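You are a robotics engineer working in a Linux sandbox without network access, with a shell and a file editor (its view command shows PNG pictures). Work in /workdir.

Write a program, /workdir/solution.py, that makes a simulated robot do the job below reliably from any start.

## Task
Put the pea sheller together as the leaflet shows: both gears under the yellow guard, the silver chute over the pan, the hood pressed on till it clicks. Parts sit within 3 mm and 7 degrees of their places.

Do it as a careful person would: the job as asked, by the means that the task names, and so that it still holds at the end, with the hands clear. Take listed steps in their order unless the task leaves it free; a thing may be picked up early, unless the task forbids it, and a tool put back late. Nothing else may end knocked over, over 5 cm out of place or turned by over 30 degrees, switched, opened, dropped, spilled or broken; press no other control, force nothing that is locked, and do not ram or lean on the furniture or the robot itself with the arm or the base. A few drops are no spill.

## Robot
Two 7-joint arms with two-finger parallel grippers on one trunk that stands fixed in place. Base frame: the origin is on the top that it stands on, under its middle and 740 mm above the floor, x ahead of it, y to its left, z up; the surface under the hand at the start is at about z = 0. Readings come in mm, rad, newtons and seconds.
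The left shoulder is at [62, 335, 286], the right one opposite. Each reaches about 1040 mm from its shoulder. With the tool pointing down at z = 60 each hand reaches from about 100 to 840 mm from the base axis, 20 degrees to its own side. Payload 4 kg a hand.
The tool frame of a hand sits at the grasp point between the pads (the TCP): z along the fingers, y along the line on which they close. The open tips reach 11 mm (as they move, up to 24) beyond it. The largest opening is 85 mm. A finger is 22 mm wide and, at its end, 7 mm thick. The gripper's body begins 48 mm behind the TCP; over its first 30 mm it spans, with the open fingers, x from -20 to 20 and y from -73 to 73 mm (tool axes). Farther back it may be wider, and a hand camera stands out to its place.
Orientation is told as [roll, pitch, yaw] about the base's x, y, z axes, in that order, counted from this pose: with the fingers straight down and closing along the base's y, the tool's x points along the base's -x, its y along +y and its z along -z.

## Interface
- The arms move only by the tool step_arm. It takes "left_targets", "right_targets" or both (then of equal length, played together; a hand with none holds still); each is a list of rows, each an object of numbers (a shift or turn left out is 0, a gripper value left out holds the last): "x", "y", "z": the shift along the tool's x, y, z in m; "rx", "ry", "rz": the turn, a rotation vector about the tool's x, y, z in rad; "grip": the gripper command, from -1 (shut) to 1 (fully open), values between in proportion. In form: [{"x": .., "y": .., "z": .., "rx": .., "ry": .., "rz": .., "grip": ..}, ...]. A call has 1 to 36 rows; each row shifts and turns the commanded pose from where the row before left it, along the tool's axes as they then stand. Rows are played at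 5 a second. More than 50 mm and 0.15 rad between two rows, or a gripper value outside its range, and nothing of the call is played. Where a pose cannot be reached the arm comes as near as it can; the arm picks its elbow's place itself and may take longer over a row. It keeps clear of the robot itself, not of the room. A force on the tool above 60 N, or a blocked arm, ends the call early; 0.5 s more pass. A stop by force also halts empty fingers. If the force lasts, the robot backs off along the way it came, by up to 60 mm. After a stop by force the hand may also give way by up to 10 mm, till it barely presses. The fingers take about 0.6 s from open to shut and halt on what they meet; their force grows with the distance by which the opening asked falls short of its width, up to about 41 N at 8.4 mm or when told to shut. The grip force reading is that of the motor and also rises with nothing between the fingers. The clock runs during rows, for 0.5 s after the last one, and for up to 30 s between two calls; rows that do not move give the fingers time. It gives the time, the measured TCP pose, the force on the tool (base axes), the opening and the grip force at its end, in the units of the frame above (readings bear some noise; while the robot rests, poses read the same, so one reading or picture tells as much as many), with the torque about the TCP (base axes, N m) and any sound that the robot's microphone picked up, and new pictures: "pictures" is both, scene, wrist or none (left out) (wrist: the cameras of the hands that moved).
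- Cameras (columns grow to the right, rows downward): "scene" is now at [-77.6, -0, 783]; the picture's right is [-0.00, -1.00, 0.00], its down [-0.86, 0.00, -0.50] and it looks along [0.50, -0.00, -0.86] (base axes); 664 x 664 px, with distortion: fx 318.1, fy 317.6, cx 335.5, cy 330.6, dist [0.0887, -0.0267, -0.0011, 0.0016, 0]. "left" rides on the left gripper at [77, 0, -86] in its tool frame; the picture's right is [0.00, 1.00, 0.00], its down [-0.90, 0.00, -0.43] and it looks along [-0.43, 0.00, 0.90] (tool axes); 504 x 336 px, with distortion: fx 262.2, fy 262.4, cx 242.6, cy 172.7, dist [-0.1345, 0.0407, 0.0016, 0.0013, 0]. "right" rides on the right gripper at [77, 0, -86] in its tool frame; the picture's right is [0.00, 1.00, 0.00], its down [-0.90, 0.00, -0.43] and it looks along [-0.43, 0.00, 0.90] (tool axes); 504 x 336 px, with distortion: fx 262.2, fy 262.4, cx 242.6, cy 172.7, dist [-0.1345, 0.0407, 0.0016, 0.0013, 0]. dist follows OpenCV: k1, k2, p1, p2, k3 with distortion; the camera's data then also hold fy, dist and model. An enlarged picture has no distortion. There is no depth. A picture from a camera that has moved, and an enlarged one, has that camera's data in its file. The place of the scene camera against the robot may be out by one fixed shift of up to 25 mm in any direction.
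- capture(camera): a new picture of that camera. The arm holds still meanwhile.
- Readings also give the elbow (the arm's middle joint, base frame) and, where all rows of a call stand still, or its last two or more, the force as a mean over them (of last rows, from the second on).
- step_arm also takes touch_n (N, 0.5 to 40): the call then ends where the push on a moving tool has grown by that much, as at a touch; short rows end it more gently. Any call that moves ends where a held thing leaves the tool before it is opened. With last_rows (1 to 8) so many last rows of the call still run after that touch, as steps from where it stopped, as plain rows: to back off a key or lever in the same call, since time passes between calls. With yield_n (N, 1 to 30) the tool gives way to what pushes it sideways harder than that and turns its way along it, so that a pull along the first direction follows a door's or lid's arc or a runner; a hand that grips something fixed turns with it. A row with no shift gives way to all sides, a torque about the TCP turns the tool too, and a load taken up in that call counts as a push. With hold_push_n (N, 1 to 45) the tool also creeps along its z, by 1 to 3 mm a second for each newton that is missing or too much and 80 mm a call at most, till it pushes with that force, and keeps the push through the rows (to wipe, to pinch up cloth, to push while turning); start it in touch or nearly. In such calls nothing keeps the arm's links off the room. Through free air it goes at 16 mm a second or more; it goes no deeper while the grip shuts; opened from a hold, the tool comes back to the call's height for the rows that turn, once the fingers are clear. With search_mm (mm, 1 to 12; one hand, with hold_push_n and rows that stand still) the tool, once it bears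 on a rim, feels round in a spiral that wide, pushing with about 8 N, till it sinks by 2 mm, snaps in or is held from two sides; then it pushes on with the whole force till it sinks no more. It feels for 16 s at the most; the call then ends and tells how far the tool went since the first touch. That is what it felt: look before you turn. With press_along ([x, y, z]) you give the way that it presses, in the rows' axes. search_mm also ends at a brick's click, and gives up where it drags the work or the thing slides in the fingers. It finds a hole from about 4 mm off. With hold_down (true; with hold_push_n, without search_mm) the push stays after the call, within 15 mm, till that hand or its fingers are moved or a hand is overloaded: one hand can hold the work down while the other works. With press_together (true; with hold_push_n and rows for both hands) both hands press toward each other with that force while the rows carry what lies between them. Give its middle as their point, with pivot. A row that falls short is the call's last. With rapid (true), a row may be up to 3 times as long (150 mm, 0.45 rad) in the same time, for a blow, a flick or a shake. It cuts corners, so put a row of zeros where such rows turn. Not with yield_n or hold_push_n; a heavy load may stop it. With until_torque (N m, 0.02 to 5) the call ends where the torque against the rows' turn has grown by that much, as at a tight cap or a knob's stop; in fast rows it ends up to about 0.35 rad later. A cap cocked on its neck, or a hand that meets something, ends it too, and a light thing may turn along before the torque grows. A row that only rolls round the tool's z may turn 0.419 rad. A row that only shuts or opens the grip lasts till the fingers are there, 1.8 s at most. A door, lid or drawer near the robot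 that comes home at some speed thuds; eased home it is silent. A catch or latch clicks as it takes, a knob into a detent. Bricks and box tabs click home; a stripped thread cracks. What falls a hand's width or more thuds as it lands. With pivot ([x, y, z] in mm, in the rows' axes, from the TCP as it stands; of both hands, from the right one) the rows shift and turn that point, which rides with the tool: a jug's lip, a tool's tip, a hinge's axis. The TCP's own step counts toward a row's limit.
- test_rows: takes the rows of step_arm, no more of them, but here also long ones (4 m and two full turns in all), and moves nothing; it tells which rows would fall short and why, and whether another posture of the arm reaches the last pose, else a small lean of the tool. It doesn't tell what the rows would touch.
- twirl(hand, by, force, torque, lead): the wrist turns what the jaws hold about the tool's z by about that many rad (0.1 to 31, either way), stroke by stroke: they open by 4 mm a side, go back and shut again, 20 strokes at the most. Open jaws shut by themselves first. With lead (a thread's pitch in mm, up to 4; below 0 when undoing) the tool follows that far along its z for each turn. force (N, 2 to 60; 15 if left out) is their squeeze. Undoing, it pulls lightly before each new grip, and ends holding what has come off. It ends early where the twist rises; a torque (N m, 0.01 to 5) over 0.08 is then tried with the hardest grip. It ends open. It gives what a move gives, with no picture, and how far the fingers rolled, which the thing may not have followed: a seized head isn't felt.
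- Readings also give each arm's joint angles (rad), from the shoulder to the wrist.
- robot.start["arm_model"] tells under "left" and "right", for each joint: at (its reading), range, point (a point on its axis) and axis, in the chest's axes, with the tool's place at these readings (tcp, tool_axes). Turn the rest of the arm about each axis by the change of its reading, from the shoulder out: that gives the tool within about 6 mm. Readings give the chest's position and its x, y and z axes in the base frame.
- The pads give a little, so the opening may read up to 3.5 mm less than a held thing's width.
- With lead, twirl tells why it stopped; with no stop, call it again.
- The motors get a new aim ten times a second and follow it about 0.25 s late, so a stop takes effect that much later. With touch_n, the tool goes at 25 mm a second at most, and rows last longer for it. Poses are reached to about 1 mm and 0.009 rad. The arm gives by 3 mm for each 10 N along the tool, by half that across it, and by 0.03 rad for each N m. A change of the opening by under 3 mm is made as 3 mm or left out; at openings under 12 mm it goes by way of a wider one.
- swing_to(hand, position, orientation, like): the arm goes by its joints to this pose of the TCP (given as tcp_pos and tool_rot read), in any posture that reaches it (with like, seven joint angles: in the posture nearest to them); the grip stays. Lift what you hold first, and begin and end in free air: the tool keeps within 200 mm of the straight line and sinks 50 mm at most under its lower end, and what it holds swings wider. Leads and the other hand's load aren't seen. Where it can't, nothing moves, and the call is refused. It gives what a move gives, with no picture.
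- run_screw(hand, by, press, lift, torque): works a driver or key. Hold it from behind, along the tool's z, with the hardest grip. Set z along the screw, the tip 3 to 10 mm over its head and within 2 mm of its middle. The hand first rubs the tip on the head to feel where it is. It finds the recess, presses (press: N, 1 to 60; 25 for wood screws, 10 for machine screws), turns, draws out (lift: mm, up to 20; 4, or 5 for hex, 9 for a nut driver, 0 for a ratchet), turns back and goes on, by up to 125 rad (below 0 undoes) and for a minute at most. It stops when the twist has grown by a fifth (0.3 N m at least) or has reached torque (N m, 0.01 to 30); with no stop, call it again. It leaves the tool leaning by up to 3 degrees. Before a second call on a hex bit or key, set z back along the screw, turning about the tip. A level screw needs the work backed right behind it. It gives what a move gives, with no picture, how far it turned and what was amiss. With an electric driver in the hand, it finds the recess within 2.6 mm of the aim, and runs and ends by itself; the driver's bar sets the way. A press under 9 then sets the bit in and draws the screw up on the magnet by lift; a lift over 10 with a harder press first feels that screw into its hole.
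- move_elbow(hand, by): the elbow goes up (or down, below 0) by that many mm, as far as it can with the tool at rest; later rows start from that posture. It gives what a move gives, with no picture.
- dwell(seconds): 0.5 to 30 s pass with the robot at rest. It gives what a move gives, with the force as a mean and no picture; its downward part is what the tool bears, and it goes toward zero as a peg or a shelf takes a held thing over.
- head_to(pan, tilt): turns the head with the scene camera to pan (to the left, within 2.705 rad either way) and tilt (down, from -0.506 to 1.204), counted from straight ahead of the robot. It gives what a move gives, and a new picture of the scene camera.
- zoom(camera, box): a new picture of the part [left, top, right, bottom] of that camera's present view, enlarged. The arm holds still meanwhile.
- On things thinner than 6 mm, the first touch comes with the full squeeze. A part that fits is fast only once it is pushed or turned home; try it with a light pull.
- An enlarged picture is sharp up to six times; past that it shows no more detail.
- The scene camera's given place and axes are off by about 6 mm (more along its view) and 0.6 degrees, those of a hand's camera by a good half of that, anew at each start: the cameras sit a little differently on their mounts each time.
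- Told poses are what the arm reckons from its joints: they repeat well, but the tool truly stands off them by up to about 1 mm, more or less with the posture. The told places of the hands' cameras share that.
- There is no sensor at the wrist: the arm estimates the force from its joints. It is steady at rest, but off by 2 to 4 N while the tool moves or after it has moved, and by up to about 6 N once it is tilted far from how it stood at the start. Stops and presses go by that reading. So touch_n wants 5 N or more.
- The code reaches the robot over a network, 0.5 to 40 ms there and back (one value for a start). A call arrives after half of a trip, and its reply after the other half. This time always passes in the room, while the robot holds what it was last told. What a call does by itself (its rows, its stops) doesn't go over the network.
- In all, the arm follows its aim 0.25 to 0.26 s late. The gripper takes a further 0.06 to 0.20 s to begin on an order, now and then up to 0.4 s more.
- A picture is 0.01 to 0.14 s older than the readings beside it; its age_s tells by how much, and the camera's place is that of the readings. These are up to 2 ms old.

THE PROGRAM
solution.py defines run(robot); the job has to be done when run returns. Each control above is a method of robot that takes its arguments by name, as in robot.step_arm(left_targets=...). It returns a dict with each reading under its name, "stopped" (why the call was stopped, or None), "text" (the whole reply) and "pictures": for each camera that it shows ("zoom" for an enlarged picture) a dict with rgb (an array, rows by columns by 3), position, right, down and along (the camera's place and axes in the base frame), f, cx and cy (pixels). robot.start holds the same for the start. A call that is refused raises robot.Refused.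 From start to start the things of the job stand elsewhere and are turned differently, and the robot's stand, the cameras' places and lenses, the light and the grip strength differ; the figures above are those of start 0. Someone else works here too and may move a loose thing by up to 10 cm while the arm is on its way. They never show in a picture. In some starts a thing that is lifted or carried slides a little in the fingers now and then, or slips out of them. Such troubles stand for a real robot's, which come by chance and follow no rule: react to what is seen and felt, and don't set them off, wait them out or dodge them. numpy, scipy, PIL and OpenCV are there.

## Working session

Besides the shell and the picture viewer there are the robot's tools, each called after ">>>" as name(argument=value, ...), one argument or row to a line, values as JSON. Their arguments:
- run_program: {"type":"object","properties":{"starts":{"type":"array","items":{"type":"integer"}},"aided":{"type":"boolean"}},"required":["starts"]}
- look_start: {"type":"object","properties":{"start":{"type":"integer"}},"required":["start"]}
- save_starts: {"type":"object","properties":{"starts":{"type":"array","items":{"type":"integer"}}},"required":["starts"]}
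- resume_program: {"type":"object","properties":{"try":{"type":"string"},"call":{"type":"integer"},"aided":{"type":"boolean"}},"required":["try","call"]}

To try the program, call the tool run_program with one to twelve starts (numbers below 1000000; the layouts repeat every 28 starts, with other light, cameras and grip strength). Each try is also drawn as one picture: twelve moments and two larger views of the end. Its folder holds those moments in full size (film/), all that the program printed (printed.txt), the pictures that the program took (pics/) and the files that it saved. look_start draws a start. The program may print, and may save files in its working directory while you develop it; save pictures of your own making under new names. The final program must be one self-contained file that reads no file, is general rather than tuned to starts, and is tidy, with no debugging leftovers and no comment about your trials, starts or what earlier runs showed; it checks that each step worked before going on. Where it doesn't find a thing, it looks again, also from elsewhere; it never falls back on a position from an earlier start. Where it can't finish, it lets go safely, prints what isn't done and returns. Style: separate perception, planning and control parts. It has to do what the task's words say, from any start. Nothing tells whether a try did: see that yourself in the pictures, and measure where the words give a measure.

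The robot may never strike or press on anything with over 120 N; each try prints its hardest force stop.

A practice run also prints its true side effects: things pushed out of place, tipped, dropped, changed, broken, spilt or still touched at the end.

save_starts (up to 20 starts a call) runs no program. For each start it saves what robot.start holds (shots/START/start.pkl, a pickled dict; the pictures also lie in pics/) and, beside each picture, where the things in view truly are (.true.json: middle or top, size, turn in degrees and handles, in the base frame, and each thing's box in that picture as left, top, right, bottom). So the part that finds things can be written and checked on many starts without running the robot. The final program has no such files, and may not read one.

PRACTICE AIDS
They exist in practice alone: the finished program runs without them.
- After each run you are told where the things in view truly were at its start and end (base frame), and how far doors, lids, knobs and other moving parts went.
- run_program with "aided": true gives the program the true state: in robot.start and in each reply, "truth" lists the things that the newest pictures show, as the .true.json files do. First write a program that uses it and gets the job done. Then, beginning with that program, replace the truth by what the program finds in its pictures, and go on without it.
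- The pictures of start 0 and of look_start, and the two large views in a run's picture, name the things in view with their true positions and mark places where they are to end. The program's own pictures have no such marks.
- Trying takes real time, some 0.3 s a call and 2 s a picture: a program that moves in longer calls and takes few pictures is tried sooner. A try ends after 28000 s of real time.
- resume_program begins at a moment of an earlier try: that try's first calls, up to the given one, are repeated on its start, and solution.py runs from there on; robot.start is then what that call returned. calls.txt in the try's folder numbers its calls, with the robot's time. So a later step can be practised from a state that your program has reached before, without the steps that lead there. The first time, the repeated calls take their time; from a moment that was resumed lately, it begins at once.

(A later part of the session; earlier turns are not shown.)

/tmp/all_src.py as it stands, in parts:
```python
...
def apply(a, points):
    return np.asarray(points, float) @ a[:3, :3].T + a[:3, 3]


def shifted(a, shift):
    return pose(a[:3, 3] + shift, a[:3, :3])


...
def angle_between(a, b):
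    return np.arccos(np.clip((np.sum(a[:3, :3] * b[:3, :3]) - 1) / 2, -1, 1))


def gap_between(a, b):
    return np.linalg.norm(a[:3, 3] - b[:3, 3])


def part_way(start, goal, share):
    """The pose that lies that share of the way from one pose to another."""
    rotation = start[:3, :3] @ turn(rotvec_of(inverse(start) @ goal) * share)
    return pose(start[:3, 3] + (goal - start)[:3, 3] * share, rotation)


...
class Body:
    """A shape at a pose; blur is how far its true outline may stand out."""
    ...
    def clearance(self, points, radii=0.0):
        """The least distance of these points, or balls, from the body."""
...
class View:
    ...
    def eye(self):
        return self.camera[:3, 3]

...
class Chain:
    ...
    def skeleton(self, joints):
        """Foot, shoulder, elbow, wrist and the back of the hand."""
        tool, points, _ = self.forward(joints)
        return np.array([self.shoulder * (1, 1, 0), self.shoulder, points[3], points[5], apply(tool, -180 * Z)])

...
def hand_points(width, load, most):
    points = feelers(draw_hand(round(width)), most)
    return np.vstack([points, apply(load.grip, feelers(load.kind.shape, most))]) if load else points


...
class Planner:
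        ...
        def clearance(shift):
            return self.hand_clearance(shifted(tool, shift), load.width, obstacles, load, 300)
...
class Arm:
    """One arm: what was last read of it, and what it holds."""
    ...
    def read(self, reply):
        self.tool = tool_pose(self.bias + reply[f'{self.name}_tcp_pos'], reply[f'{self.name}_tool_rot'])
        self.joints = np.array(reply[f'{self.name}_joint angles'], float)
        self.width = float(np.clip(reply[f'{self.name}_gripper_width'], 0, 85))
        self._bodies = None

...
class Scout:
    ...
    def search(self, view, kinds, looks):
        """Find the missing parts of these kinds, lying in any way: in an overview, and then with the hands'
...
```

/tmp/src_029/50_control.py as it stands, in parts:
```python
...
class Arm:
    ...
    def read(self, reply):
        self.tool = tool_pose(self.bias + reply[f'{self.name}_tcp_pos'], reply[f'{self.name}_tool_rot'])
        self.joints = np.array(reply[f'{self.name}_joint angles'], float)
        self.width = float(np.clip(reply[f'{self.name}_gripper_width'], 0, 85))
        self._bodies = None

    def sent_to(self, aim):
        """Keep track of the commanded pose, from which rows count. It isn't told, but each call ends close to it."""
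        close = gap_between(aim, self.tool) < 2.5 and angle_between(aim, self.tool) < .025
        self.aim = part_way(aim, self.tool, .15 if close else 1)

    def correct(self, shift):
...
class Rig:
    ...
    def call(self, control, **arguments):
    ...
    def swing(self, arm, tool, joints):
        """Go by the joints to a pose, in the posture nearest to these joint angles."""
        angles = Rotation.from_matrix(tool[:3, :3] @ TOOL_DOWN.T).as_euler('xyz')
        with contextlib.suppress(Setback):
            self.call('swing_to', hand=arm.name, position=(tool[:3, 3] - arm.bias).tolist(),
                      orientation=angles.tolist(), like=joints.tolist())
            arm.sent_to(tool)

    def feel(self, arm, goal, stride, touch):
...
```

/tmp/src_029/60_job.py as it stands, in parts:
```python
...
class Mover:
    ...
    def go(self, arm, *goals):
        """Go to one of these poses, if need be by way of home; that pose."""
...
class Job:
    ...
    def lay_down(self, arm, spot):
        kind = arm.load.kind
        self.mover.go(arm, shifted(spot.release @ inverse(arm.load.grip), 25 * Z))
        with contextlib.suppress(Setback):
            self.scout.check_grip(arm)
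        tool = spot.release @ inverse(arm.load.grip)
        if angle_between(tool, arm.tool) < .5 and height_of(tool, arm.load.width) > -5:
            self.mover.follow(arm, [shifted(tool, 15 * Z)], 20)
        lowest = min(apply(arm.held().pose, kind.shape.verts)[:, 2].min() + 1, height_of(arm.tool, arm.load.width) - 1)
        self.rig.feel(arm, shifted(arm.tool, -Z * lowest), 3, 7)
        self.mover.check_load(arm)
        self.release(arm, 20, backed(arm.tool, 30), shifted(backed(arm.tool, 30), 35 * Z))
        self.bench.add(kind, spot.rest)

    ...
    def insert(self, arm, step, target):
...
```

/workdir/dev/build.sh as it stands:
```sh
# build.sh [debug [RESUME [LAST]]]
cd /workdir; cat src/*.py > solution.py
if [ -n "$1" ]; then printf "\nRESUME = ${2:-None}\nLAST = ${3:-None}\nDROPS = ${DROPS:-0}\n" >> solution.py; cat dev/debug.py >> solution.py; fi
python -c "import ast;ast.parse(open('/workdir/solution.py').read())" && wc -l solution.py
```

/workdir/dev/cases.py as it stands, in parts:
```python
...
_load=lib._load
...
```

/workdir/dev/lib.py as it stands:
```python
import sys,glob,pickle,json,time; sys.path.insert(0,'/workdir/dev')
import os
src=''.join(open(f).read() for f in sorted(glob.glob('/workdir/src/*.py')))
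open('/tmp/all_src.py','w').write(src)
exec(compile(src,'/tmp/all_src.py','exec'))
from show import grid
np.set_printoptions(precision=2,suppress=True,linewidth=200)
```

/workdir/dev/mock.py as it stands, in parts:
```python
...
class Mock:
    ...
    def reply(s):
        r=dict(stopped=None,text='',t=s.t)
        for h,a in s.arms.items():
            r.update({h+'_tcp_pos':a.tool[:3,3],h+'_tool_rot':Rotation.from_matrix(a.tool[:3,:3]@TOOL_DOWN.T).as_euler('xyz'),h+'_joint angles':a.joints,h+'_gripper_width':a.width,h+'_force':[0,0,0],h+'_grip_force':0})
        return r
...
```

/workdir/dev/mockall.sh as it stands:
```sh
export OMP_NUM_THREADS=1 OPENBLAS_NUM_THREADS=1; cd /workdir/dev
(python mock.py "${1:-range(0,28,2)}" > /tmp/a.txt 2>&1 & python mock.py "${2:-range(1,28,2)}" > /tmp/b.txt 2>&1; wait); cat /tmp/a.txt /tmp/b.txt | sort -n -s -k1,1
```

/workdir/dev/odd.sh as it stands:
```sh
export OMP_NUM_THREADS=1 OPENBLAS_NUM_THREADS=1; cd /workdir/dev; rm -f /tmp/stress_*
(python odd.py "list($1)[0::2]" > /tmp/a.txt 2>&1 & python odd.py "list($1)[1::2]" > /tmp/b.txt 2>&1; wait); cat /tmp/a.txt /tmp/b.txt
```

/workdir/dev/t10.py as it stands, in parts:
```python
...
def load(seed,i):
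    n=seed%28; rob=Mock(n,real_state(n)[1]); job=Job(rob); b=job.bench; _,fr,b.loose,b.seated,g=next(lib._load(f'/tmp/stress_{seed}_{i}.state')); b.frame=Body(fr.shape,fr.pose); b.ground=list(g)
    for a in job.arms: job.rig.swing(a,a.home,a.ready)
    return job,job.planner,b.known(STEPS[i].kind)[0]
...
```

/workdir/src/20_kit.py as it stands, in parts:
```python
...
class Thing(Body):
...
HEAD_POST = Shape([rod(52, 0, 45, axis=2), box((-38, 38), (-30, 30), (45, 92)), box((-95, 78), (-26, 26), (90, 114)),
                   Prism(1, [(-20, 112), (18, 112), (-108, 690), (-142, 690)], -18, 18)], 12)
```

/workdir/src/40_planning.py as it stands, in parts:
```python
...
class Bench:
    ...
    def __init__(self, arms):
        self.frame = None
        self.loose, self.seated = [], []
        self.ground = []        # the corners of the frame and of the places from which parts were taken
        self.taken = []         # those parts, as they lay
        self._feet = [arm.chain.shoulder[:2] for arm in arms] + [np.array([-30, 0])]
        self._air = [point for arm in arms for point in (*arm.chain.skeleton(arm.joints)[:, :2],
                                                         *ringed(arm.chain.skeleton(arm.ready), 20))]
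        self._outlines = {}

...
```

```bash
cd /workdir; (sh dev/odd.sh "range(16,32)" > /tmp/odd_out.txt 2>&1 &) ; cat dev/debug.py; sed -n 1,5p runs/029_start224/log.txt | cut -c1-300; grep -n "^ *15[3-9] \|^ *16[0-6] " runs/029_start224/log.txt | cut -c1-260
```

```text
# ======================= development wrapper (not part of the final program) =======================
import pickle, time, os, traceback, builtins
np.set_printoptions(precision=2, suppress=True, linewidth=220)
_KINDS = {k.name: k for k in PARTS + (REST, LEAFLET, FRAME)}
class _P(pickle.Pickler):
    def persistent_id(self, o):
        if isinstance(o, Kind): return ('kind', o.name)
        if isinstance(o, Shape):
            for k in _KINDS.values():
                if k.shape is o: return ('shape', k.name)
            if o is HEAD_POST: return ('post', 0)
            return _MADE.get(id(o))
class _U(pickle.Unpickler):
    def find_class(self, m, n): return globals()[n] if n in ('View', 'Body', 'Thing', 'Sighting', 'Load') else super().find_class(m, n)
    def persistent_load(self, p):
        return {'kind': lambda n: _KINDS[n], 'shape': lambda n: _KINDS[n].shape, 'post': lambda n: HEAD_POST, 'hand': draw_hand, 'limb': draw_limb}[p[0]](p[1])
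_MADE = {}
def _track(tag, f):
    def g(n):
        s = f(n); _MADE[id(s)] = (tag, n); return s
    return g
draw_hand, draw_limb = _track('hand', draw_hand), _track('limb', draw_limb)
def _plain(o):
    if isinstance(o, View): return ('View', o.rgb, o.f, o.middle, o.camera, [_plain(h) for h in o.hiders], o.light)
    if isinstance(o, Body): return ('Body', o.shape, o.pose, o.blur, getattr(o, 'kind', None), getattr(o, 'astray', False))
    if isinstance(o, Sighting): return ('Sighting', o.pose, o.score, o.shown, o.colours)
    if isinstance(o, (list, tuple)): return ('List', [_plain(x) for x in o])
    return None if callable(o) else o
def _back(o):
    if not isinstance(o, tuple): return o
    if o[0] == 'View': return View(*o[1:5], [_back(h) for h in o[5]], o[6])
    if o[0] == 'Body': return Thing(*o[1:])
    if o[0] == 'Sighting': return Sighting(*o[1:])
    return [_back(x) for x in o[1]]
def _load(path):
    with open(path, 'rb') as f:
        while True:
            try: yield _back(_U(f).load())
            except (EOFError, pickle.UnpicklingError): return
class _Spy:
    def __init__(s, robot):
        s.r, s.start, s.Refused, s.n, s.t, s.truth = robot, robot.start, robot.Refused, 0, 0, []
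        s.log, s.cases, s.calls = open('log.txt', 'w'), open('cases.pkl', 'wb'), open('calls.pkl', 'wb')
        pickle.dump(robot.start, open('start.pkl', 'wb'))
    def say(s, *a): builtins.print(f'{s.t:6.1f} #{s.n:<3d}', *a, file=s.log, flush=True)
    def case(s, *a): _P(s.cases).dump(_plain(a)); s.cases.flush()
    def __getattr__(s, name):
        def call(**kw):
            try: r = getattr(s.r, name)(**kw)
            except s.Refused as e:
                s.n += 1; s.say('   REFUSED', name, str(e)[:200]); raise
            s.n += 1; s.t = r.get('t', s.t)
            if name not in ('zoom', 'test_rows'): s.truth = []
            if r.get('pictures') and 'truth' in r: s.truth = s.truth + [t for t in r['truth'] if t['centre'] not in [u['centre'] for u in s.truth]]
            pickle.dump((s.n, name, kw, {k: v for k, v in r.items() if k != 'pictures'}), s.calls); s.calls.flush()
            if name == 'test_rows' and 'fall short' in r['text']: s.say('   test:', r['text'][:150])
            if r.get('stopped'): s.say('   STOP', r['stopped'], [(k, r[k]) for k in r if k.endswith('_force') and 'grip' not in k and k[:4] in str(kw)[:8]])
            extra = {k: v for k, v in r.items() if not k.startswith(('left', 'right', 'chest', 'head', 'every row')) and 'of its own' not in k and k not in ('t', 'text', 'stopped', 'truth', 'pictures')}
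            if extra: s.say('   EXTRA', str(extra)[:260])
            return r
        return call
    def near(s, kind, at):
        name = 'roller hood' if kind is HOOD else kind.name; c = apply(at, kind.shape.centre)
        T = [t for t in s.truth if t['name'] == name]
        if not T: return ''
        t = min(T, key=lambda t: np.linalg.norm(t['centre'] - c))
        return f"err {c - t['centre']} yaw {(np.degrees(yaw_of(at)) - t['yaw'] + 90) % 180 - 90:.1f} tilt {np.degrees(np.arccos(np.clip(at[2, 2], -1, 1))):.1f}/{t['tilt']}"
_read = Arm.read
Arm.read = lambda a, reply: (_read(a, reply), setattr(a, 'force', np.array(reply[a.name + '_force'], float)))[0]
_run = run
def run(robot):
    spy = _Spy(robot); G = globals(); depth = [0]
    G['print'] = lambda *a: spy.say('PRINT', *a)
    def see(name, show):
        f = G[name]
        def g(*a):
            depth[0] += 1
            try: r = f(*a)
            finally: depth[0] -= 1
            if not depth[0] and show(a, r) is not None: spy.case(name, spy.n, a, r, {'t': spy.truth}); spy.say('  ', name, show(a, r))
            return r
        G[name] = g
    std = lambda a, r: f'{a[1].name} {r.score:.2f} shown {r.shown:.2f} at {apply(r.pose, a[1].shape.centre)} {spy.near(a[1], r.pose)}'
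    see('locate_near', lambda a, r: std(a, r) + f' moved {gap_between(a[2], r.pose):.1f}')
    see('locate_lying', std); see('locate_seated', lambda a, r: std(a, r) + f' off {apply(r.pose, a[1].shape.middle) - apply(a[2], a[1].shape.middle)}')
    see('locate_held', lambda a, r: std(a, r) + f' slid {a[2][:3, :3].T @ (r.pose - a[2] @ a[3])[:3, 3]} {np.degrees(rotvec_of(inverse(a[2]) @ r.pose @ inverse(a[3])))}')
    see('refine', lambda a, r: f'frame {r.score:.2f} {(r.pose - a[2])[:3, 3]} {np.degrees(rotvec_of(inverse(a[2]) @ r.pose))}' if a[1] is FRAME.shape else None)
    see('calibrate', lambda a, r: f'{len(a[0])} views {r[2]:.2f} frame {r[0][:3, 3]} {np.degrees(rotvec_of(r[0]))} cam {r[1][:3, 3]} {np.degrees(rotvec_of(r[1]))}')
    see('discover_leaflet', lambda a, r: 'None' if r is None else f'{r[:3, 3]} {yaw_of(r):.2f} {spy.near(LEAFLET, r)}')
    see('locate_afresh', lambda a, r: std(a, r) + f' moved {gap_between(a[2], r.pose):.1f} turned {np.degrees(angle_between(a[2], r.pose)):.0f}')
    see('locate', lambda a, r: f'astray {r.score:.2f} shown {r.shown:.2f} moved {gap_between(a[2][0], r.pose):.1f}')
    haul = Dragnet.haul
    def hauled(net, hunches):
        depth[0] += 1
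        try: r = haul(net, hunches)
        finally: depth[0] -= 1
        spy.case('haul', spy.n, [net.views, net.kind, net.centre, hunches], r, {'t': spy.truth})
        spy.say('PRINT', 'haul', net.kind.name[:6], len(net.views), f'{r.score:.2f} shown {r.shown:.2f} at {(apply(r.pose, net.kind.shape.centre) - net.centre * (1, 1, 0)).round()} {spy.near(net.kind, r.pose)}')
        return r
    Dragnet.haul = hauled
    recheck = Scout.recheck
    def rechecked(sc, net, step):
        h = net.fitted(step.kind.shape, sc.bench.seat(step)); off = inverse(sc.bench.seat(step)) @ h.pose
        spy.say('PRINT', f'home {step.kind.name[:4]} {h.score:.2f}/{h.shown:.2f} {np.linalg.norm(apply(off, step.kind.shape.middle) - step.kind.shape.middle):.1f} {angle_between(off, np.eye(4)):.2f}')
        recheck(sc, net, step)
    Scout.recheck = rechecked
    d = G['discover']
    def discover(*a, **k):
        depth[0] += 1
        try: r = d(*a, **k)
        finally: depth[0] -= 1
        old = [c[1].pose for c in k.get('claims', ())]; R = r; r = [(t.kind, t.pose) for t in R]
        if any(a[1].values()): spy.say('   discover', 'missing', {q.name: n - sum(f is q for f, _ in r) for q, n in a[1].items() if n > sum(f is q for f, _ in r)}, *[f'{q.name} {apply(x, q.shape.centre).round()} {spy.near(q, x)};' for q, x in r if not any(x is o for o in old)])
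        return R
    G['discover'] = discover
    def note(cls, name, before=None, after=None):
        f = getattr(cls, name, None)
        def g(self, *a, **k):
            if before: spy.say(name, before(self, *a, **k))
            r = f(self, *a, **k)
            if after: spy.say('  ', name, after(self, r, *a, **k))
            return r
        if f: setattr(cls, name, g)
    def checkpoint(j, step):
        i = STEPS.index(step); b = j.bench
        with open(f'state{i}.pkl', 'wb') as f: _P(f).dump(_plain((spy.n, b.frame, b.loose, b.seated, np.array(b.ground), dict(j.scout.cameras.errors, bias=[a.bias for a in j.arms]))))
        return f'==== {i} {step.kind.name}'
    note(Job, 'fit', checkpoint)
    note(Job, 'pick', lambda j, t: f'{t.arm.name} {t.thing.kind.name} final={not t.laying} pinch {t.thing.kind.pinches.index(t.grasp.pinch)} lean {np.degrees(lean_of(t.thing.pose @ t.grasp.closing)):.0f} skew {angle_between(t.grasp.held, t.grasp.closing):.1f} open {t.opening:.0f}',
         lambda j, r, t: f'width {t.arm.width:.1f}/{t.grasp.pinch.width} q {t.arm.joints}')
    note(Rig, 'feel', None, lambda j, r, arm, goal, *a: f'{r} off {(arm.tool - goal)[:3, 3]} F {arm.force}')
    note(Rig, 'press', None, lambda j, r, arm, *a: f'{a} at {arm.tool[:3, 3]} F {arm.force}')
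    note(Rig, 'swing', lambda j, arm, *a: f'{arm.name} {arm.joints}', lambda j, r, arm, *a: f'{arm.joints}')
    def travelled(j, r, arm, w, *a):
        return f'{arm.name} {r} to {w[-1][:3, 3]} off {(arm.tool - w[-1])[:3, 3]} {np.degrees(angle_between(arm.tool, w[-1])):.1f} w {arm.width:.1f}'
    note(Rig, 'travel', None, travelled)
    for n in ('lay_down', 'put_back', 'press_home', 'recover', 'release'): note(Job, n, lambda *a, **k: '')
    note(Planner, 'way_back', None, lambda j, r, arm: f'{r is not None} {arm.joints}')
    for n in ('survey', 'search', 'face', 'inspect', 'hunt'): note(Scout, n, lambda *a, **k: '')
    note(Rig, 'probe', None, lambda j, r, arm: f'at {arm.tool[:3, 3]}')
    note(Planner, 'way_out', None, lambda j, r, arm: f'{r is not None} {arm.joints}')
    note(Cameras, 'overview', None, lambda j, r: spy.case('overview', spy.n, [r], None, {'t': spy.truth}))
    note(Cameras, 'all_round', None, lambda j, r, arm: spy.case('all_round', spy.n, [r], None, {'t': spy.truth}))
    if DROPS:
        # DROPS = (chance, most, radius about the frame, earliest steps to choose from)
        rng = np.random.default_rng(int(sum(robot.start['left_tcp_pos']) * 10 + robot.start['pictures']['scene']['f'] * 100)); play = Rig.play; plan = {}; jobs = []; init = Job.__init__
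        Job.__init__ = lambda j, r: (init(j, r), jobs.append(j))[0]; first = rng.choice(DROPS[3])
        def dropping(rig, arm, poses, **o):
            b = jobs[0].bench
            if arm.load and not o and arm.load not in plan and len(b.seated) >= first and gap_between(poses[-1], arm.aim) > 60 and sum(plan.values()) < DROPS[1]:
                near = [k for k, p in enumerate(poses[:33]) if np.linalg.norm((p - b.frame.pose)[:2, 3]) < DROPS[2]]
                plan[arm.load] = bool(near) and rng.random() < DROPS[0]
                if plan[arm.load]:
                    k = max(0, rng.choice(near) - 1); rows = rig.rows(arm.aim, poses[:k + 3]); rows[k]['grip'] = min(1., (arm.load.width + 8) / 42.5 - 1)
                    rig.call('step_arm', **{arm.name + '_targets': rows}); arm.sent_to(poses[:k + 3][-1])
                    spy.say('PRINT', 'PROVOKED', arm.load.kind.name[:6], (poses[k] - b.frame.pose)[:3, 3].round())
                    rig.set_jaws(arm, max(arm.load.width - arm.load.kind.squeeze, .3)); return False
            return play(rig, arm, poses, **o)
        Rig.play = dropping
    if RESUME:
        folder, index = RESUME; now = robot.start; spy.start = pickle.load(open(f'/workdir/runs/{folder}/start.pkl', 'rb'))
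        def prepare(j):
            spy.n, frame, j.bench.loose, j.bench.seated, ground, j.scout.cameras.errors = next(_load(f'/workdir/runs/{folder}/state{index}.pkl'))
            j.bench.frame, j.bench.ground = Body(frame.shape, frame.pose), list(ground)
            j.scout.calibrated = list(j.arms)
            for a, b in zip(j.arms, j.scout.cameras.errors.pop('bias', np.zeros((2, 3)))): a.correct(b)
            j.rig.call('step_arm', left_targets=[{'x': 0.}])
            for a in j.arms: a.sent_to(a.tool)
        Job.prepare = prepare; fit = Job.fit
        Job.fit = lambda j, step: fit(j, step) if STEPS.index(step) >= index else None
    if LAST is not None:
        fit2 = Job.fit; Job.fit = lambda j, step: fit2(j, step) if STEPS.index(step) <= LAST else None
    try: _run(spy)
    except Exception:
        spy.say(traceback.format_exc()); builtins.print(traceback.format_exc()[-400:])
    spy.say('END cpu', round(time.process_time()))
   2.5 #2      travel left True to [409.01  89.64 522.01] off [-0.01  0.16 -0.51] 0.1 w 85.0
   2.5 #2   swing left [ 0.37  0.11 -0.27  1.09  0.04  1.65  1.54]
   4.0 #3      swing [ 0.07  0.1  -0.04  1.1   0.01  1.65  1.56]
   6.6 #5      travel right True to [409.09 -89.27 522.02] off [ 0.21 -0.33 -0.32] 0.2 w 85.0
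   6.6 #5   swing right [ 1.33  0.12  0.9   1.12 -0.13  1.66  1.68]
```

```bash
cd /workdir; python - <<'E'
import re,glob,numpy as np,collections
rows=[]
for f in sorted(glob.glob('runs/02[6-9]_*/log.txt')):
    L=open(f).read().splitlines()
    for i,l in enumerate(L):
        m=re.search(r'travel (\w+) (\w+) to \[(.*?)\] off \[(.*?)\] ([\d.]+)',l)
        if m:
            off=np.array(m[4].split(),float); g=np.linalg.norm(off); a=float(m[5])
            stop='STOP' in L[i-1]
            pressed=any('press (' in x for x in L[max(0,i-4):i])
            rows.append((g,a,stop,pressed,f,l))
g=np.array([r[0] for r in rows]); print(len(rows),np.percentile(g,[50,90,99]))
for r in rows:
    if (r[0]>2.5 or r[1]>1.43) and not r[3]: print(r[4][5:17],'STOP' if r[2] else '',r[5][7:140])
E
```

```text
1444 [ 0.71414284  1.31123574 19.20232602]
029_start224  #77     travel right True to [444.59 -30.11 211.4 ] off [ 0.  -0.5 -3.4] 0.0 w 26.4
029_start224  #112    travel right False to [487.13 -30.02 182.83] off [19.86 -9.19 19.17] 0.5 w 16.3
029_start224  #155    travel left False to [ 590.83 -207.77   58.91] off [ 1.03 -3.08 10.09] 1.4 w 68.0
029_start224  #158    travel left False to [ 590.83 -207.77   58.91] off [ 1.63 -4.68  9.29] 1.4 w 68.4
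029_start224  #161    travel left False to [ 590.83 -207.77   58.91] off [ -2.67   7.32 -19.31] 2.9 w 68.0
029_start224  #390    travel left False to [490.28 -30.   203.38] off [139.98 166.   -32.78] 0.6 w 0.0
029_start225  #249    travel left False to [388.87 -83.29 197.22] off [-184.52  -50.11   10.98] 5.8 w 47.3
029_start227  #112    travel right False to [623.63 101.5   56.17] off [ 160.92 -178.05   80.73] 0.5 w 17.3
029_start227  #146    travel right False to [ 663.12 -151.27   56.17] off [111.14  19.21  81.33] 26.4 w 17.6
029_start227  #349    travel left True to [893.64  59.27  50.3 ] off [-1.3  1.8 -2.1] 0.2 w 53.3
029_start228  #178    travel left False to [536.27 -29.5  200.31] off [-181.27 -100.     10.89] 10.1 w 9.6
029_start229  #203    travel left False to [484.56 -29.83 182.73] off [267.89 112.6   15.77] 155.0 w 16.4
029_start229  #241    travel right False to [443.31 -29.74 194.52] off [-38.58   8.19  10.38] 2.6 w 10.1
029_start229  #409    travel right True to [630.88 101.83 100.52] off [-0.6  -0.98 -2.82] 0.4 w 30.0
029_start230  #125    travel left True to [151.29 -35.   117.2 ] off [-1.39  3.1  -1.  ] 0.6 w 40.8
029_start232  #250    travel right True to [409.22 -89.51 521.81] off [3.14 1.44 0.79] 0.5 w 64.8
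```

```bash
cd /workdir; python - <<'E'
import re,glob,numpy as np,collections,pickle
def calls(f):
    with open(f,'rb') as h:
        while True:
            try: yield pickle.load(h)
            except Exception: return
n=0
for f in sorted(glob.glob('runs/0*/log.txt')):
    L=open(f).read().splitlines(); C=None
    for i,l in enumerate(L):
        m=re.search(r'#(\d+) +travel (\w+) (\w+) to \[(.*?)\] off \[(.*?)\] ([\d.]+)',l)
        if m and m[3]=='False' and not any('STOP' in x or 'PROVOKED' in x or 'press (' in x or 'probe' in x for x in L[max(0,i-4):i]):
            try: C=C or {c[0]:c for c in calls(f.replace('log.txt','calls.pkl'))}
            except Exception: continue
            c=C.get(int(m[1]))
            if not c or c[3].get('stopped'): continue
            nxt=[x for x in L[i+1:i+14] if 'travel '+m[2] in x][:2]
            print(f[5:17],'#'+m[1],m[2],'off',m[5],m[6],'F',c[3].get(m[2]+'_force'),'| next',[re.search(r'off (.*) w',x)[1] for x in nxt if ' w ' in x],'|',[k for k in c[3] if not k.startswith(('left','right','chest','head')) and k not in('t','text','stopped','truth')]); n+=1
print(n)
E
```

```text
010_start1/l #175 left off -1.99  7.6  -0.45 0.9 F [-1.3, 0.4, -0.3] | next [] | ['stops so far']
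015_start27/ #272 left off -0.9  1.1 -9.1 0.7 F [3.7, -1.6, -17.4] | next ['[ 0.73 -1.41  9.38] 0.9', '[-0.47  0.19 -0.72] 0.2'] | []
015_start27/ #275 left off  0.73 -1.41  9.38 0.9 F [-0.3, -1.3, -1.0] | next ['[-0.47  0.19 -0.72] 0.2', '[-0.6   0.07 -0.7 ] 0.3'] | []
017_start43/ #373 left off  0.7  -0.36 11.57 0.4 F [-3.0, 4.8, 20.4] | next ['[ -1.87   0.78 -12.09] 0.4', '[-0.37 -0.32  0.91] 0.2'] | []
017_start43/ #376 left off  -1.87   0.78 -12.09 0.4 F [0.9, 1.3, -2.2] | next ['[-0.37 -0.32  0.91] 0.2', '[-0.04 -0.21  0.77] 0.2'] | []
017_start45/ #370 right off 0.52 2.64 7.1  0.6 F [-0.1, 2.4, 11.6] | next ['[-1.18 -4.22 -8.61] 0.6', '[ 0.12 -0.12 -0.31] 0.2'] | []
017_start45/ #373 right off -1.18 -4.22 -8.61 0.6 F [0.2, 1.5, -2.3] | next ['[ 0.12 -0.12 -0.31] 0.2', '[-0.07 -0.64 -0.79] 0.2'] | []
029_start224 #155 left off  1.03 -3.08 10.09 1.4 F [0.8, -1.6, 10.4] | next ['[ 1.63 -4.68  9.29] 1.4', '[ -2.67   7.32 -19.31] 2.9'] | []
029_start224 #158 left off  1.63 -4.68  9.29 1.4 F [3.8, -5.1, 18.9] | next ['[ -2.67   7.32 -19.31] 2.9', '[ 0.93  1.42 -0.01] 0.3'] | []
029_start224 #161 left off  -2.67   7.32 -19.31 2.9 F [-0.2, -0.5, -1.6] | next ['[ 0.93  1.42 -0.01] 0.3', '[1.2  0.77 0.3 ] 0.4'] | []
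10
```

```bash
cd /workdir; awk -F'#' '{split($2,a," "); if (a[1]>=140 && a[1]<=185) print}' runs/029_start224/log.txt | cut -c1-230; cat /tmp/a.txt /tmp/b.txt | cut -c1-200
```

```text
 218.9 #143    overview None
 218.9 #143    locate_near frame 0.79 shown 0.85 at [490.39 -55.18  73.7 ]  moved 0.2
 218.9 #143    discover_leaflet [677.42 301.5    0.01] 0.05 
 218.9 #143    discover missing {}
 218.9 #143    discover missing {}
 226.1 #146    travel left True to [643.36 -51.14 102.93] off [-1.71 -1.01 -0.33] 0.4 w 84.7
 226.1 #147    locate astray 0.53 shown 1.00 moved 0.9
 226.1 #148 pick left crank roller final=False pinch 2 lean 45 skew 0.0 open 85
 228.1 #149    travel left True to [641.22 -56.47  88.07] off [-1.56 -0.77 -0.77] 0.4 w 84.7
 231.7 #150    feel True off [-2.55 -0.99 -0.59] F [1.6 1.  0.7]
 233.9 #152    travel left True to [ 641.76 -110.14   60.8 ] off [0.2 0.2 0.4] 0.1 w 68.0
 233.9 #152    pick width 68.0/68 q [ 0.2   1.14 -0.36  1.14 -0.65  0.72  1.48]
 233.9 #152 lay_down 
 244.5 #155    travel left False to [ 590.83 -207.77   58.91] off [ 1.03 -3.08 10.09] 1.4 w 68.0
 244.5 #155 PRINT Setback: the left hand fell short of where it was sent.
 244.5 #155 recover 
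 244.5 #155 put_back 
 244.5 #156 lay_down 
 245.5 #158    travel left False to [ 590.83 -207.77   58.91] off [ 1.63 -4.68  9.29] 1.4 w 68.4
 245.5 #158 PRINT Setback: the left hand fell short of where it was sent.
 245.5 #158 recover 
 245.5 #158 put_back 
 245.5 #159 lay_down 
 246.4 #161    travel left False to [ 590.83 -207.77   58.91] off [ -2.67   7.32 -19.31] 2.9 w 68.0
 246.4 #161 PRINT Setback: the left hand fell short of where it was sent.
 246.4 #161 recover 
 246.4 #161 put_back 
 246.4 #162 lay_down 
 247.8 #164    travel left True to [ 590.83 -207.77   58.91] off [ 0.93  1.42 -0.01] 0.3 w 68.0
 247.8 #165    locate_held crank roller 0.69 shown 0.86 at [ 567.73 -197.08   34.95]  slid [ 3.97 -0.15 -1.27] [-0.12 -1.62 -0.36]
 250.8 #166    travel left True to [ 593.35 -211.81   49.3 ] off [1.2  0.77 0.3 ] 0.4 w 68.0
 252.5 #167    feel True off [0.9  0.4  1.18] F [-0.1 -0.6  0.3]
 252.5 #167 release 
 255.2 #169    travel left True to [ 590.52 -201.55   97.76] off [0.44 1.41 0.24] 0.2 w 85.0
 255.2 #169 survey 
 255.2 #170    way_out True [ 1.04  1.11  0.84  0.97 -1.02  1.07 -2.36]
 257.2 #171    travel left True to [ 590.96 -200.14  318.  ] off [ 0.4  1.  -0.5] 0.1 w 85.0
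 257.2 #171 swing left [ 0.89  0.99  0.89  0.39 -0.92  1.57 -2.69]
 270.2 #172    swing [ 0.15  0.09  0.06  1.11 -0.01  1.65  1.57]
 270.2 #176    overview None
 270.2 #176    locate_near frame 0.80 shown 0.85 at [490.57 -55.17  73.22]  moved 0.3
 270.2 #176    discover_leaflet [677.62 301.62   0.01] 0.05 
 270.2 #176    discover missing {}
 270.2 #176    discover missing {}
 277.0 #179    travel right True to [ 590.67 -207.5   118.5 ] off [ 0.22 -0.01 -0.4 ] 0.2 w 48.5
 277.0 #180    locate_afresh crank roller 0.80 shown 0.82 at [ 571.14 -200.99   10.85]  moved 2.2 turned 0
 277.0 #181 pick right crank roller final=True pinch 0 lean 5 skew 0.0 open 48
 278.5 #182    travel right True to [ 593.3  -207.75  103.55] off [ 0.1   0.55 -0.35] 0.1 w 48.5
 282.0 #183    feel True off [ 0.02 -0.16 -0.3 ] F [ 0.9 -1.   1.3]
 284.9 #185    travel right True to [ 596.39 -212.51   53.7 ] off [0.3 0.4 0.1] 0.0 w 25.3
 284.9 #185    pick width 25.3/26 q [ 0.32  0.82  0.11  1.48 -0.    0.82  0.28]
```

```bash
cd /workdir/dev; python - <<'E'
from mock import *
from cases import _load
run='029_start224'; st=pickle.load(open(f'/workdir/runs/{run}/start.pkl','rb'))
S=next(_load(f'/workdir/runs/{run}/state3.pkl')); _,frame,loose,seated,ground,_=S
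def calls(f):
    with open(f,'rb') as h:
        while True:
            try: yield pickle.load(h)
            except Exception: return
C={c[0]:c for c in calls(f'/workdir/runs/{run}/calls.pkl')}
a=Arm('left',st); o=Arm('right',st)
for n in (152,154,155,158,161,164,166,167):
    r=C[n][3]
    if 'left_joint angles' not in r: continue
    a.read(r); bones=a.chain.skeleton(a.joints)
    balls=np.vstack([np.linspace(p,q,20) for p,q in zip(bones[1:],bones[2:])])
    pts=apply(a.tool,hand_points(68,None,1500))
    print(n,a.joints,'F',r['left_force'],r['left_ft_torque'],'elbow',bones[2].round(),'wrist',bones[3].round(),'back',bones[4].round())
    print('    limbs',{getattr(getattr(b,'kind',None),'name','frame')[:5]:round(b.clearance(balls,48),1) for b in [frame]+loose+[Body(HEAD_POST,np.eye(4))]+o.parked if b.clearance(balls,48)<29},'hand',{getattr(getattr(b,'kind',None),'name','frame')[:5]:round(b.clearance(pts),1) for b in [frame]+loose if b.clearance(pts)<29}, pts[:,2].min().round())
E
```

```text
152 [ 0.2   1.14 -0.36  1.14 -0.65  0.72  1.48] F [1.8, 0.0, -1.9] [0.08, 0.34, -0.3] elbow [435. 260. 464.] wrist [640. 110. 279.] back [641.  17. 188.]
    limbs {} hand {'frame': np.float64(21.4), 'rolle': np.float64(24.5)} 35.0
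154 [ 1.05  0.9   0.85  1.01 -0.85  1.3  -2.07] F [0.8, 1.2, -2.1] [-0.13, 0.01, 0.02] elbow [231.  45. 544.] wrist [521. -71. 506.] back [ 531. -104.  382.]
    limbs {} hand {} 188.0
155 [ 1.04  1.15  0.8   0.99 -1.07  0.99 -2.32] F [0.8, -1.6, 10.4] [-0.24, 0.91, 0.08] elbow [261.   2. 455.] wrist [ 539. -107.  355.] back [ 561. -150.  235.]
    limbs {} hand {'frame': np.float64(22.3)} 48.0
158 [ 1.04  1.14  0.8   1.   -1.07  0.98 -2.32] F [3.8, -5.1, 18.9] [-0.73, 1.56, 0.19] elbow [259.   1. 456.] wrist [ 536. -107.  354.] back [ 560. -151.  235.]
    limbs {} hand {'frame': np.float64(23.4)} 48.0
161 [ 1.08  1.18  0.82  1.03 -1.04  0.94 -2.31] F [-0.2, -0.5, -1.6] [0.15, 0.22, 0.0] elbow [251. -10. 443.] wrist [ 525. -114.  330.] back [ 551. -151.  209.]
    limbs {} hand {'frame': np.float64(11.2)} 18.0
164 [ 1.06  1.16  0.83  1.01 -1.08  0.98 -2.31] F [-0.2, -0.5, -1.9] [0.07, -0.03, -0.05] elbow [256.  -4. 450.] wrist [ 535. -108.  347.] back [ 558. -149.  227.]
    limbs {} hand {'frame': np.float64(17.6)} 39.0
166 [ 1.04  1.19  0.83  0.94 -1.06  1.01 -2.35] F [0.5, 0.9, -2.1] [-0.09, 0.15, -0.09] elbow [264.  -6. 436.] wrist [ 542. -118.  340.] back [ 563. -157.  219.]
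    limbs {} hand {'frame': np.float64(20.0)} 30.0
167 [ 1.03  1.21  0.81  0.94 -1.07  0.99 -2.34] F [-0.1, -0.6, 0.3] [-0.05, 0.09, 0.08] elbow [268.  -6. 429.] wrist [ 544. -117.  326.] back [ 565. -156.  204.]
    limbs {} hand {'frame': np.float64(18.9)} 14.0
```

```bash
cd /workdir; python - <<'E'
import sys; sys.path.insert(0,'/workdir/dev'); from ed import *
sub('50_control.py', """        self._bodies = None

    def sent_to(self, aim):
        \"\"\"Keep track of the commanded pose, from which rows count. It isn't told, but each call ends close to it.\"\"\"
        close = gap_between(aim, self.tool) < 2.5 and angle_between(aim, self.tool) < .025
        self.aim = part_way(aim, self.tool, .15 if close else 1)
""", """        self.held_up = np.linalg.norm(reply[f'{self.name}_force']) > 8
        self._bodies = None

    def sent_to(self, aim):
        \"\"\"Keep track of the commanded pose, from which rows count. It isn't told, but each call ends close to it
        unless something holds the hand up.\"\"\"
        close = gap_between(aim, self.tool) < 2.5 and angle_between(aim, self.tool) < .025
        self.aim = aim if self.held_up else part_way(aim, self.tool, .15 if close else 1)
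""")
sub('40_planning.py', """        self.taken = []         # those parts, as they lay
""", """        self.taken = []         # those parts, as they lay, and wherever else they were to be laid
""")
sub('60_job.py', """        kind = arm.load.kind
        self.mover.go(arm, shifted(spot.release""", """        kind = arm.load.kind
        self.bench.taken.append(Thing(kind.shape, spot.rest, kind=kind))
        self.mover.go(arm, shifted(spot.release""")
E
grep -n "sent_to" src/*.py; cat /tmp/a.txt /tmp/b.txt | cut -c1-200
```

```text
src/50_control.py:45:    def sent_to(self, aim):
src/50_control.py:111:            arm.sent_to(arm.tool if stopped else batch[-1])
src/50_control.py:142:            arm.sent_to(tool)
src/50_control.py:160:        arm.sent_to(arm.tool)
src/50_control.py:167:        arm.sent_to(arm.tool)
17 bro1:2 nyl1:2 pre1:2 hul3:2 fee4:1 gea5:3 hoo3:3 
   FAIL pea pan d3 [901. 126.  17.]  no pea pan is to be found.
```

```bash
cd /workdir; python - <<'E'
import sys; sys.path.insert(0,'/workdir/dev'); from ed import *
sub('50_control.py', """            self.call('swing_to', hand=arm.name, position=(tool[:3, 3] - arm.bias).tolist(),
                      orientation=angles.tolist(), like=joints.tolist())
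            arm.sent_to(tool)
""", """            reply = self.call('swing_to', hand=arm.name, position=(tool[:3, 3] - arm.bias).tolist(),
                              orientation=angles.tolist(), like=joints.tolist())
            arm.sent_to(arm.tool if reply['stopped'] else tool)
""")
E
sleep 540; cat /tmp/a.txt /tmp/b.txt | cut -c1-200
```

```text
16 pea3:3(72s) bro1:2 nyl1:2 pre1:2 hul3:2(30s) fee4:1 gea5:3 hoo3:3
18 pea1:2 bro2:2 nyl2:3(52s) pre2:3 hul4:2 fee5:2 gea1:2 hoo1:2
20 pea2:2 bro3:4(83s) nyl1:2 pre3:2 hul5:2 fee1:2 gea2:2 hoo2:2
22 pea3:3(148s) bro1:2 nyl2:2(30s) pre1:2 hul1:3 fee2:2 gea3:3 hoo3:3
17 bro1:2 nyl1:2 pre1:2 hul3:2 fee4:1 gea5:3 hoo3:3 
   FAIL pea pan d3 [901. 126.  17.]  no pea pan is to be found.
19 pea1:2 bro2:2 nyl2:2 pre2:3(159s) hul4:2 fee5:2 gea1:2 hoo1:2
21 pea2:2 bro3:3 nyl1:2(65s) pre3:2 hul5:2 fee1:2 gea2:2 
   FAIL hood d2 [1049.   24.   26.]  no hood is to be found.
23 pea3:4(194s) bro1:2 nyl2:2 pre1:2 hul1:3 fee2:2 gea3:2 hoo3:3
```

```bash
cd /workdir; pkill -f odd.py; sleep 1; sh dev/mockall.sh 2>&1 | cut -c1-220; sh dev/build.sh debug
```

```text
0 sim 472 cpu 33 calls 191 tests 66 sw 12 pea p:r0 bronz:r0 bronz:l0 crank:r12 nylon:l0 nylon:l0 plain:r29*33/0 plain:l0 press:l0 press:r11 hull :r0 feed :l0 gear :l0 hood:l44*44/0 hood:l0 |
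1 sim 422 cpu 17 calls 167 tests 58 sw 10 pea p:l0 bronz:r0 bronz:r0 crank:r5 nylon:r0 nylon:r0 plain:r11 press:l0 press:l0 hull :r0 feed :l0 gear :r0 hood:r33p1 |
2 sim 430 cpu 9 calls 167 tests 59 sw 11 pea p:l0 bronz:r0 bronz:r0 crank:r12 nylon:r0 nylon:l0 plain:r0 press:l0 press:l0 hull :l0 feed :r0 gear :r0 hood:l33 |
3 sim 468 cpu 12 calls 189 tests 66 sw 12 pea p:r0 bronz:r0 bronz:l0 crank:r22*22/0 crank:r12 nylon:l0 nylon:l0 plain:l33*33/0 plain:l0 press:l0 press:r0 hull :r0 feed :l0 gear :r0 hood:l33p2 |
4 sim 428 cpu 17 calls 186 tests 64 sw 10 pea p:r0 bronz:r0 bronz:r0*0/0p1 bronz:r0 crank:r22*22/0 crank:r5 nylon:r0 nylon:l0 plain:r0 press:l0 press:r0 hull :l0 feed :l0 gear :l0 hood:l33 |
5 sim 464 cpu 28 calls 191 tests 68 sw 14 pea p:r0 bronz:r0 bronz:l0 crank:r22*22/0 crank:r5 nylon:l0 nylon:l0 plain:l11 press:r0 press:l0 hull :r0 feed :r0 gear :l0 hood:r44*44/0 hood:l0 |
6 sim 441 cpu 21 calls 178 tests 62 sw 11 pea p:r0 bronz:r0 bronz:l11 crank:r12 nylon:l0 nylon:l0 plain:r0*0/0p1 plain:r0 press:r0 press:r0 hull :r0 feed :l0 gear :l0 hood:r0 |
7 sim 395 cpu 9 calls 164 tests 57 sw 9 pea p:r0 bronz:r0 bronz:r0 crank:l12 nylon:r0 nylon:r0 plain:r3 press:l0 press:l0 hull :l0 feed :r0 gear :r0 hood:r0 |
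8 sim 469 cpu 17 calls 181 tests 63 sw 12 pea p:r0 bronz:r0 bronz:l0 crank:r22*22/0 crank:r5 nylon:l0 nylon:l0 plain:l11 press:r0 press:r0 hull :r0 feed :l0 gear :r11 hood:l33s0.4 |
9 sim 456 cpu 13 calls 182 tests 66 sw 15 pea p:r22 bronz:l0 bronz:r0 crank:r12 nylon:l0 nylon:r0 plain:l11 press:r0 press:r0 hull :l0 feed :l0 gear :r0 hood:l44*44/0s0.2 hood:r0 |
10 sim 478 cpu 20 calls 191 tests 67 sw 13 pea p:r0 bronz:l0 bronz:r0 crank:r5 nylon:r0 nylon:l11*11/0p1 nylon:r0 plain:l0 press:l0 press:l0 hull :r0 feed :r0 gear :l0 hood:r55*55/0p1 hood:r0 |
11 sim 423 cpu 13 calls 169 tests 61 sw 13 pea p:l0 bronz:r0 bronz:l0 crank:r12 nylon:l0 nylon:l0 plain:l0 press:r0 press:l0 hull :r0 feed :r0 gear :l0 hood:l33s0.2 |
12 sim 495 cpu 33 calls 194 tests 68 sw 12 pea p:r0 bronz:r0 bronz:l0 crank:r12 nylon:r0 nylon:l0 plain:r44*44/0p1 plain:r0 press:l0 press:l0 hull :r0 feed :l0 gear :l11*11/0 gear :l0 hood:l0 |
13 sim 398 cpu 7 calls 165 tests 58 sw 10 pea p:r0 bronz:l0 bronz:r0 crank:r12 nylon:r0 nylon:l0 plain:l11 press:l0 press:l11 hull :l0 feed :l0 gear :r0 hood:l33 |
14 sim 414 cpu 7 calls 166 tests 58 sw 10 pea p:r0 bronz:r0 bronz:l0 crank:r12 nylon:r0 nylon:l0 plain:l11 press:l0 press:l0 hull :l0 feed :r0 gear :l0 hood:l33p1 |
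15 sim 454 cpu 11 calls 187 tests 65 sw 11 pea p:r0 bronz:r0 bronz:r0 crank:r22*22/0 crank:r5 nylon:l0 nylon:r0 plain:l22*22/0 plain:l0 press:r0 press:l0 hull :r0 feed :r0 gear :r0 hood:r33p2 |
16 sim 471 cpu 10 calls 199 tests 67 sw 10 pea p:r0 bronz:r0 bronz:r11 crank:r22*22/0 crank:r5 nylon:r0 nylon:r0*0/0p1 nylon:r0 plain:l44*44/0 plain:r0 press:r0 press:l0 hull :l0 feed :l0 gear :r0 hood:l0 |
17 sim 422 cpu 12 calls 175 tests 60 sw 9 pea p:l33p2 bronz:l0 bronz:r0 crank:r33*33/0 crank:r5 nylon:r0 nylon:l0 plain:r0 press:r0 press:r0 hull :r0 feed :l0 gear :l0 hood:l0 |
18 sim 445 cpu 9 calls 178 tests 65 sw 14 pea p:r0 bronz:l0 bronz:l0 crank:r12 nylon:l0 nylon:l11 plain:r44*44/0 plain:r0 press:l0 press:r0 hull :r0 feed :l0 gear :r0 hood:l22s0.2 |
19 sim 485 cpu 13 calls 201 tests 69 sw 12 pea p:r0 bronz:r0 bronz:l0 crank:r22*22/0 crank:r5 nylon:r0 nylon:l0 plain:r33*33/0 plain:r0 press:r0 press:l22*22/0p1 press:r0 hull :r0 feed :r0 gear :l0 hood:l0 |
20 sim 427 cpu 8 calls 176 tests 61 sw 10 pea p:l0 bronz:r0 bronz:r0 crank:r33*33/0p2 crank:r5 nylon:r0 nylon:l0 plain:l0 press:r0 press:r11 hull :r0 feed :r0 gear :l0 hood:r0 |
21 sim 437 cpu 14 calls 176 tests 62 sw 11 pea p:l11 bronz:r0 bronz:r0 crank:r12 nylon:r0 nylon:r0 plain:l0 press:l0 press:l11 hull :r0 feed :l0 gear :r0 hood:l44*44/0s0.4 hood:l0 |
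22 sim 399 cpu 7 calls 166 tests 58 sw 10 pea p:r0 bronz:l0 bronz:r0 crank:r12 nylon:l0 nylon:r0 plain:r0 press:l0 press:l0 hull :l0 feed :l0 gear :l0 hood:l33s0.2 |
23 sim 445 cpu 15 calls 179 tests 61 sw 10 pea p:r0 bronz:r0 bronz:l0 crank:r22*22/0 crank:r5 nylon:l0 nylon:l0 plain:l0 press:r0 press:l0 hull :l0 feed :l0 gear :l11 hood:l33 |
24 sim 457 cpu 9 calls 188 tests 66 sw 12 pea p:r33p2 bronz:r0 bronz:l0 crank:r22*22/0 crank:r5 nylon:l0 nylon:l0 plain:l44*44/0s0.4 plain:r0 press:l0 press:l0 hull :r0 feed :l0 gear :l0 hood:l0 |
25 sim 418 cpu 6 calls 167 tests 60 sw 12 pea p:r0 bronz:l0 bronz:l0 crank:r12 nylon:r0 nylon:r0 plain:r0 press:r0 press:l0 hull :r0 feed :l0 gear :r0 hood:l33 |
26 sim 469 cpu 12 calls 189 tests 65 sw 11 pea p:r0 bronz:r0 bronz:r0 crank:r22*22/0 crank:r5 nylon:l0 nylon:l0 plain:r44*44/0 plain:l0 press:r0 press:l0 hull :l0 feed :r0 gear :r0 hood:r0 |
27 sim 430 cpu 6 calls 178 tests 62 sw 11 pea p:l0 bronz:r0 bronz:l0 crank:r22*22/0 crank:r12 nylon:r0 nylon:r0 plain:r0 press:r0 press:l0 hull :r0 feed :r0 gear :l11 hood:l22 |
2967 solution.py
```

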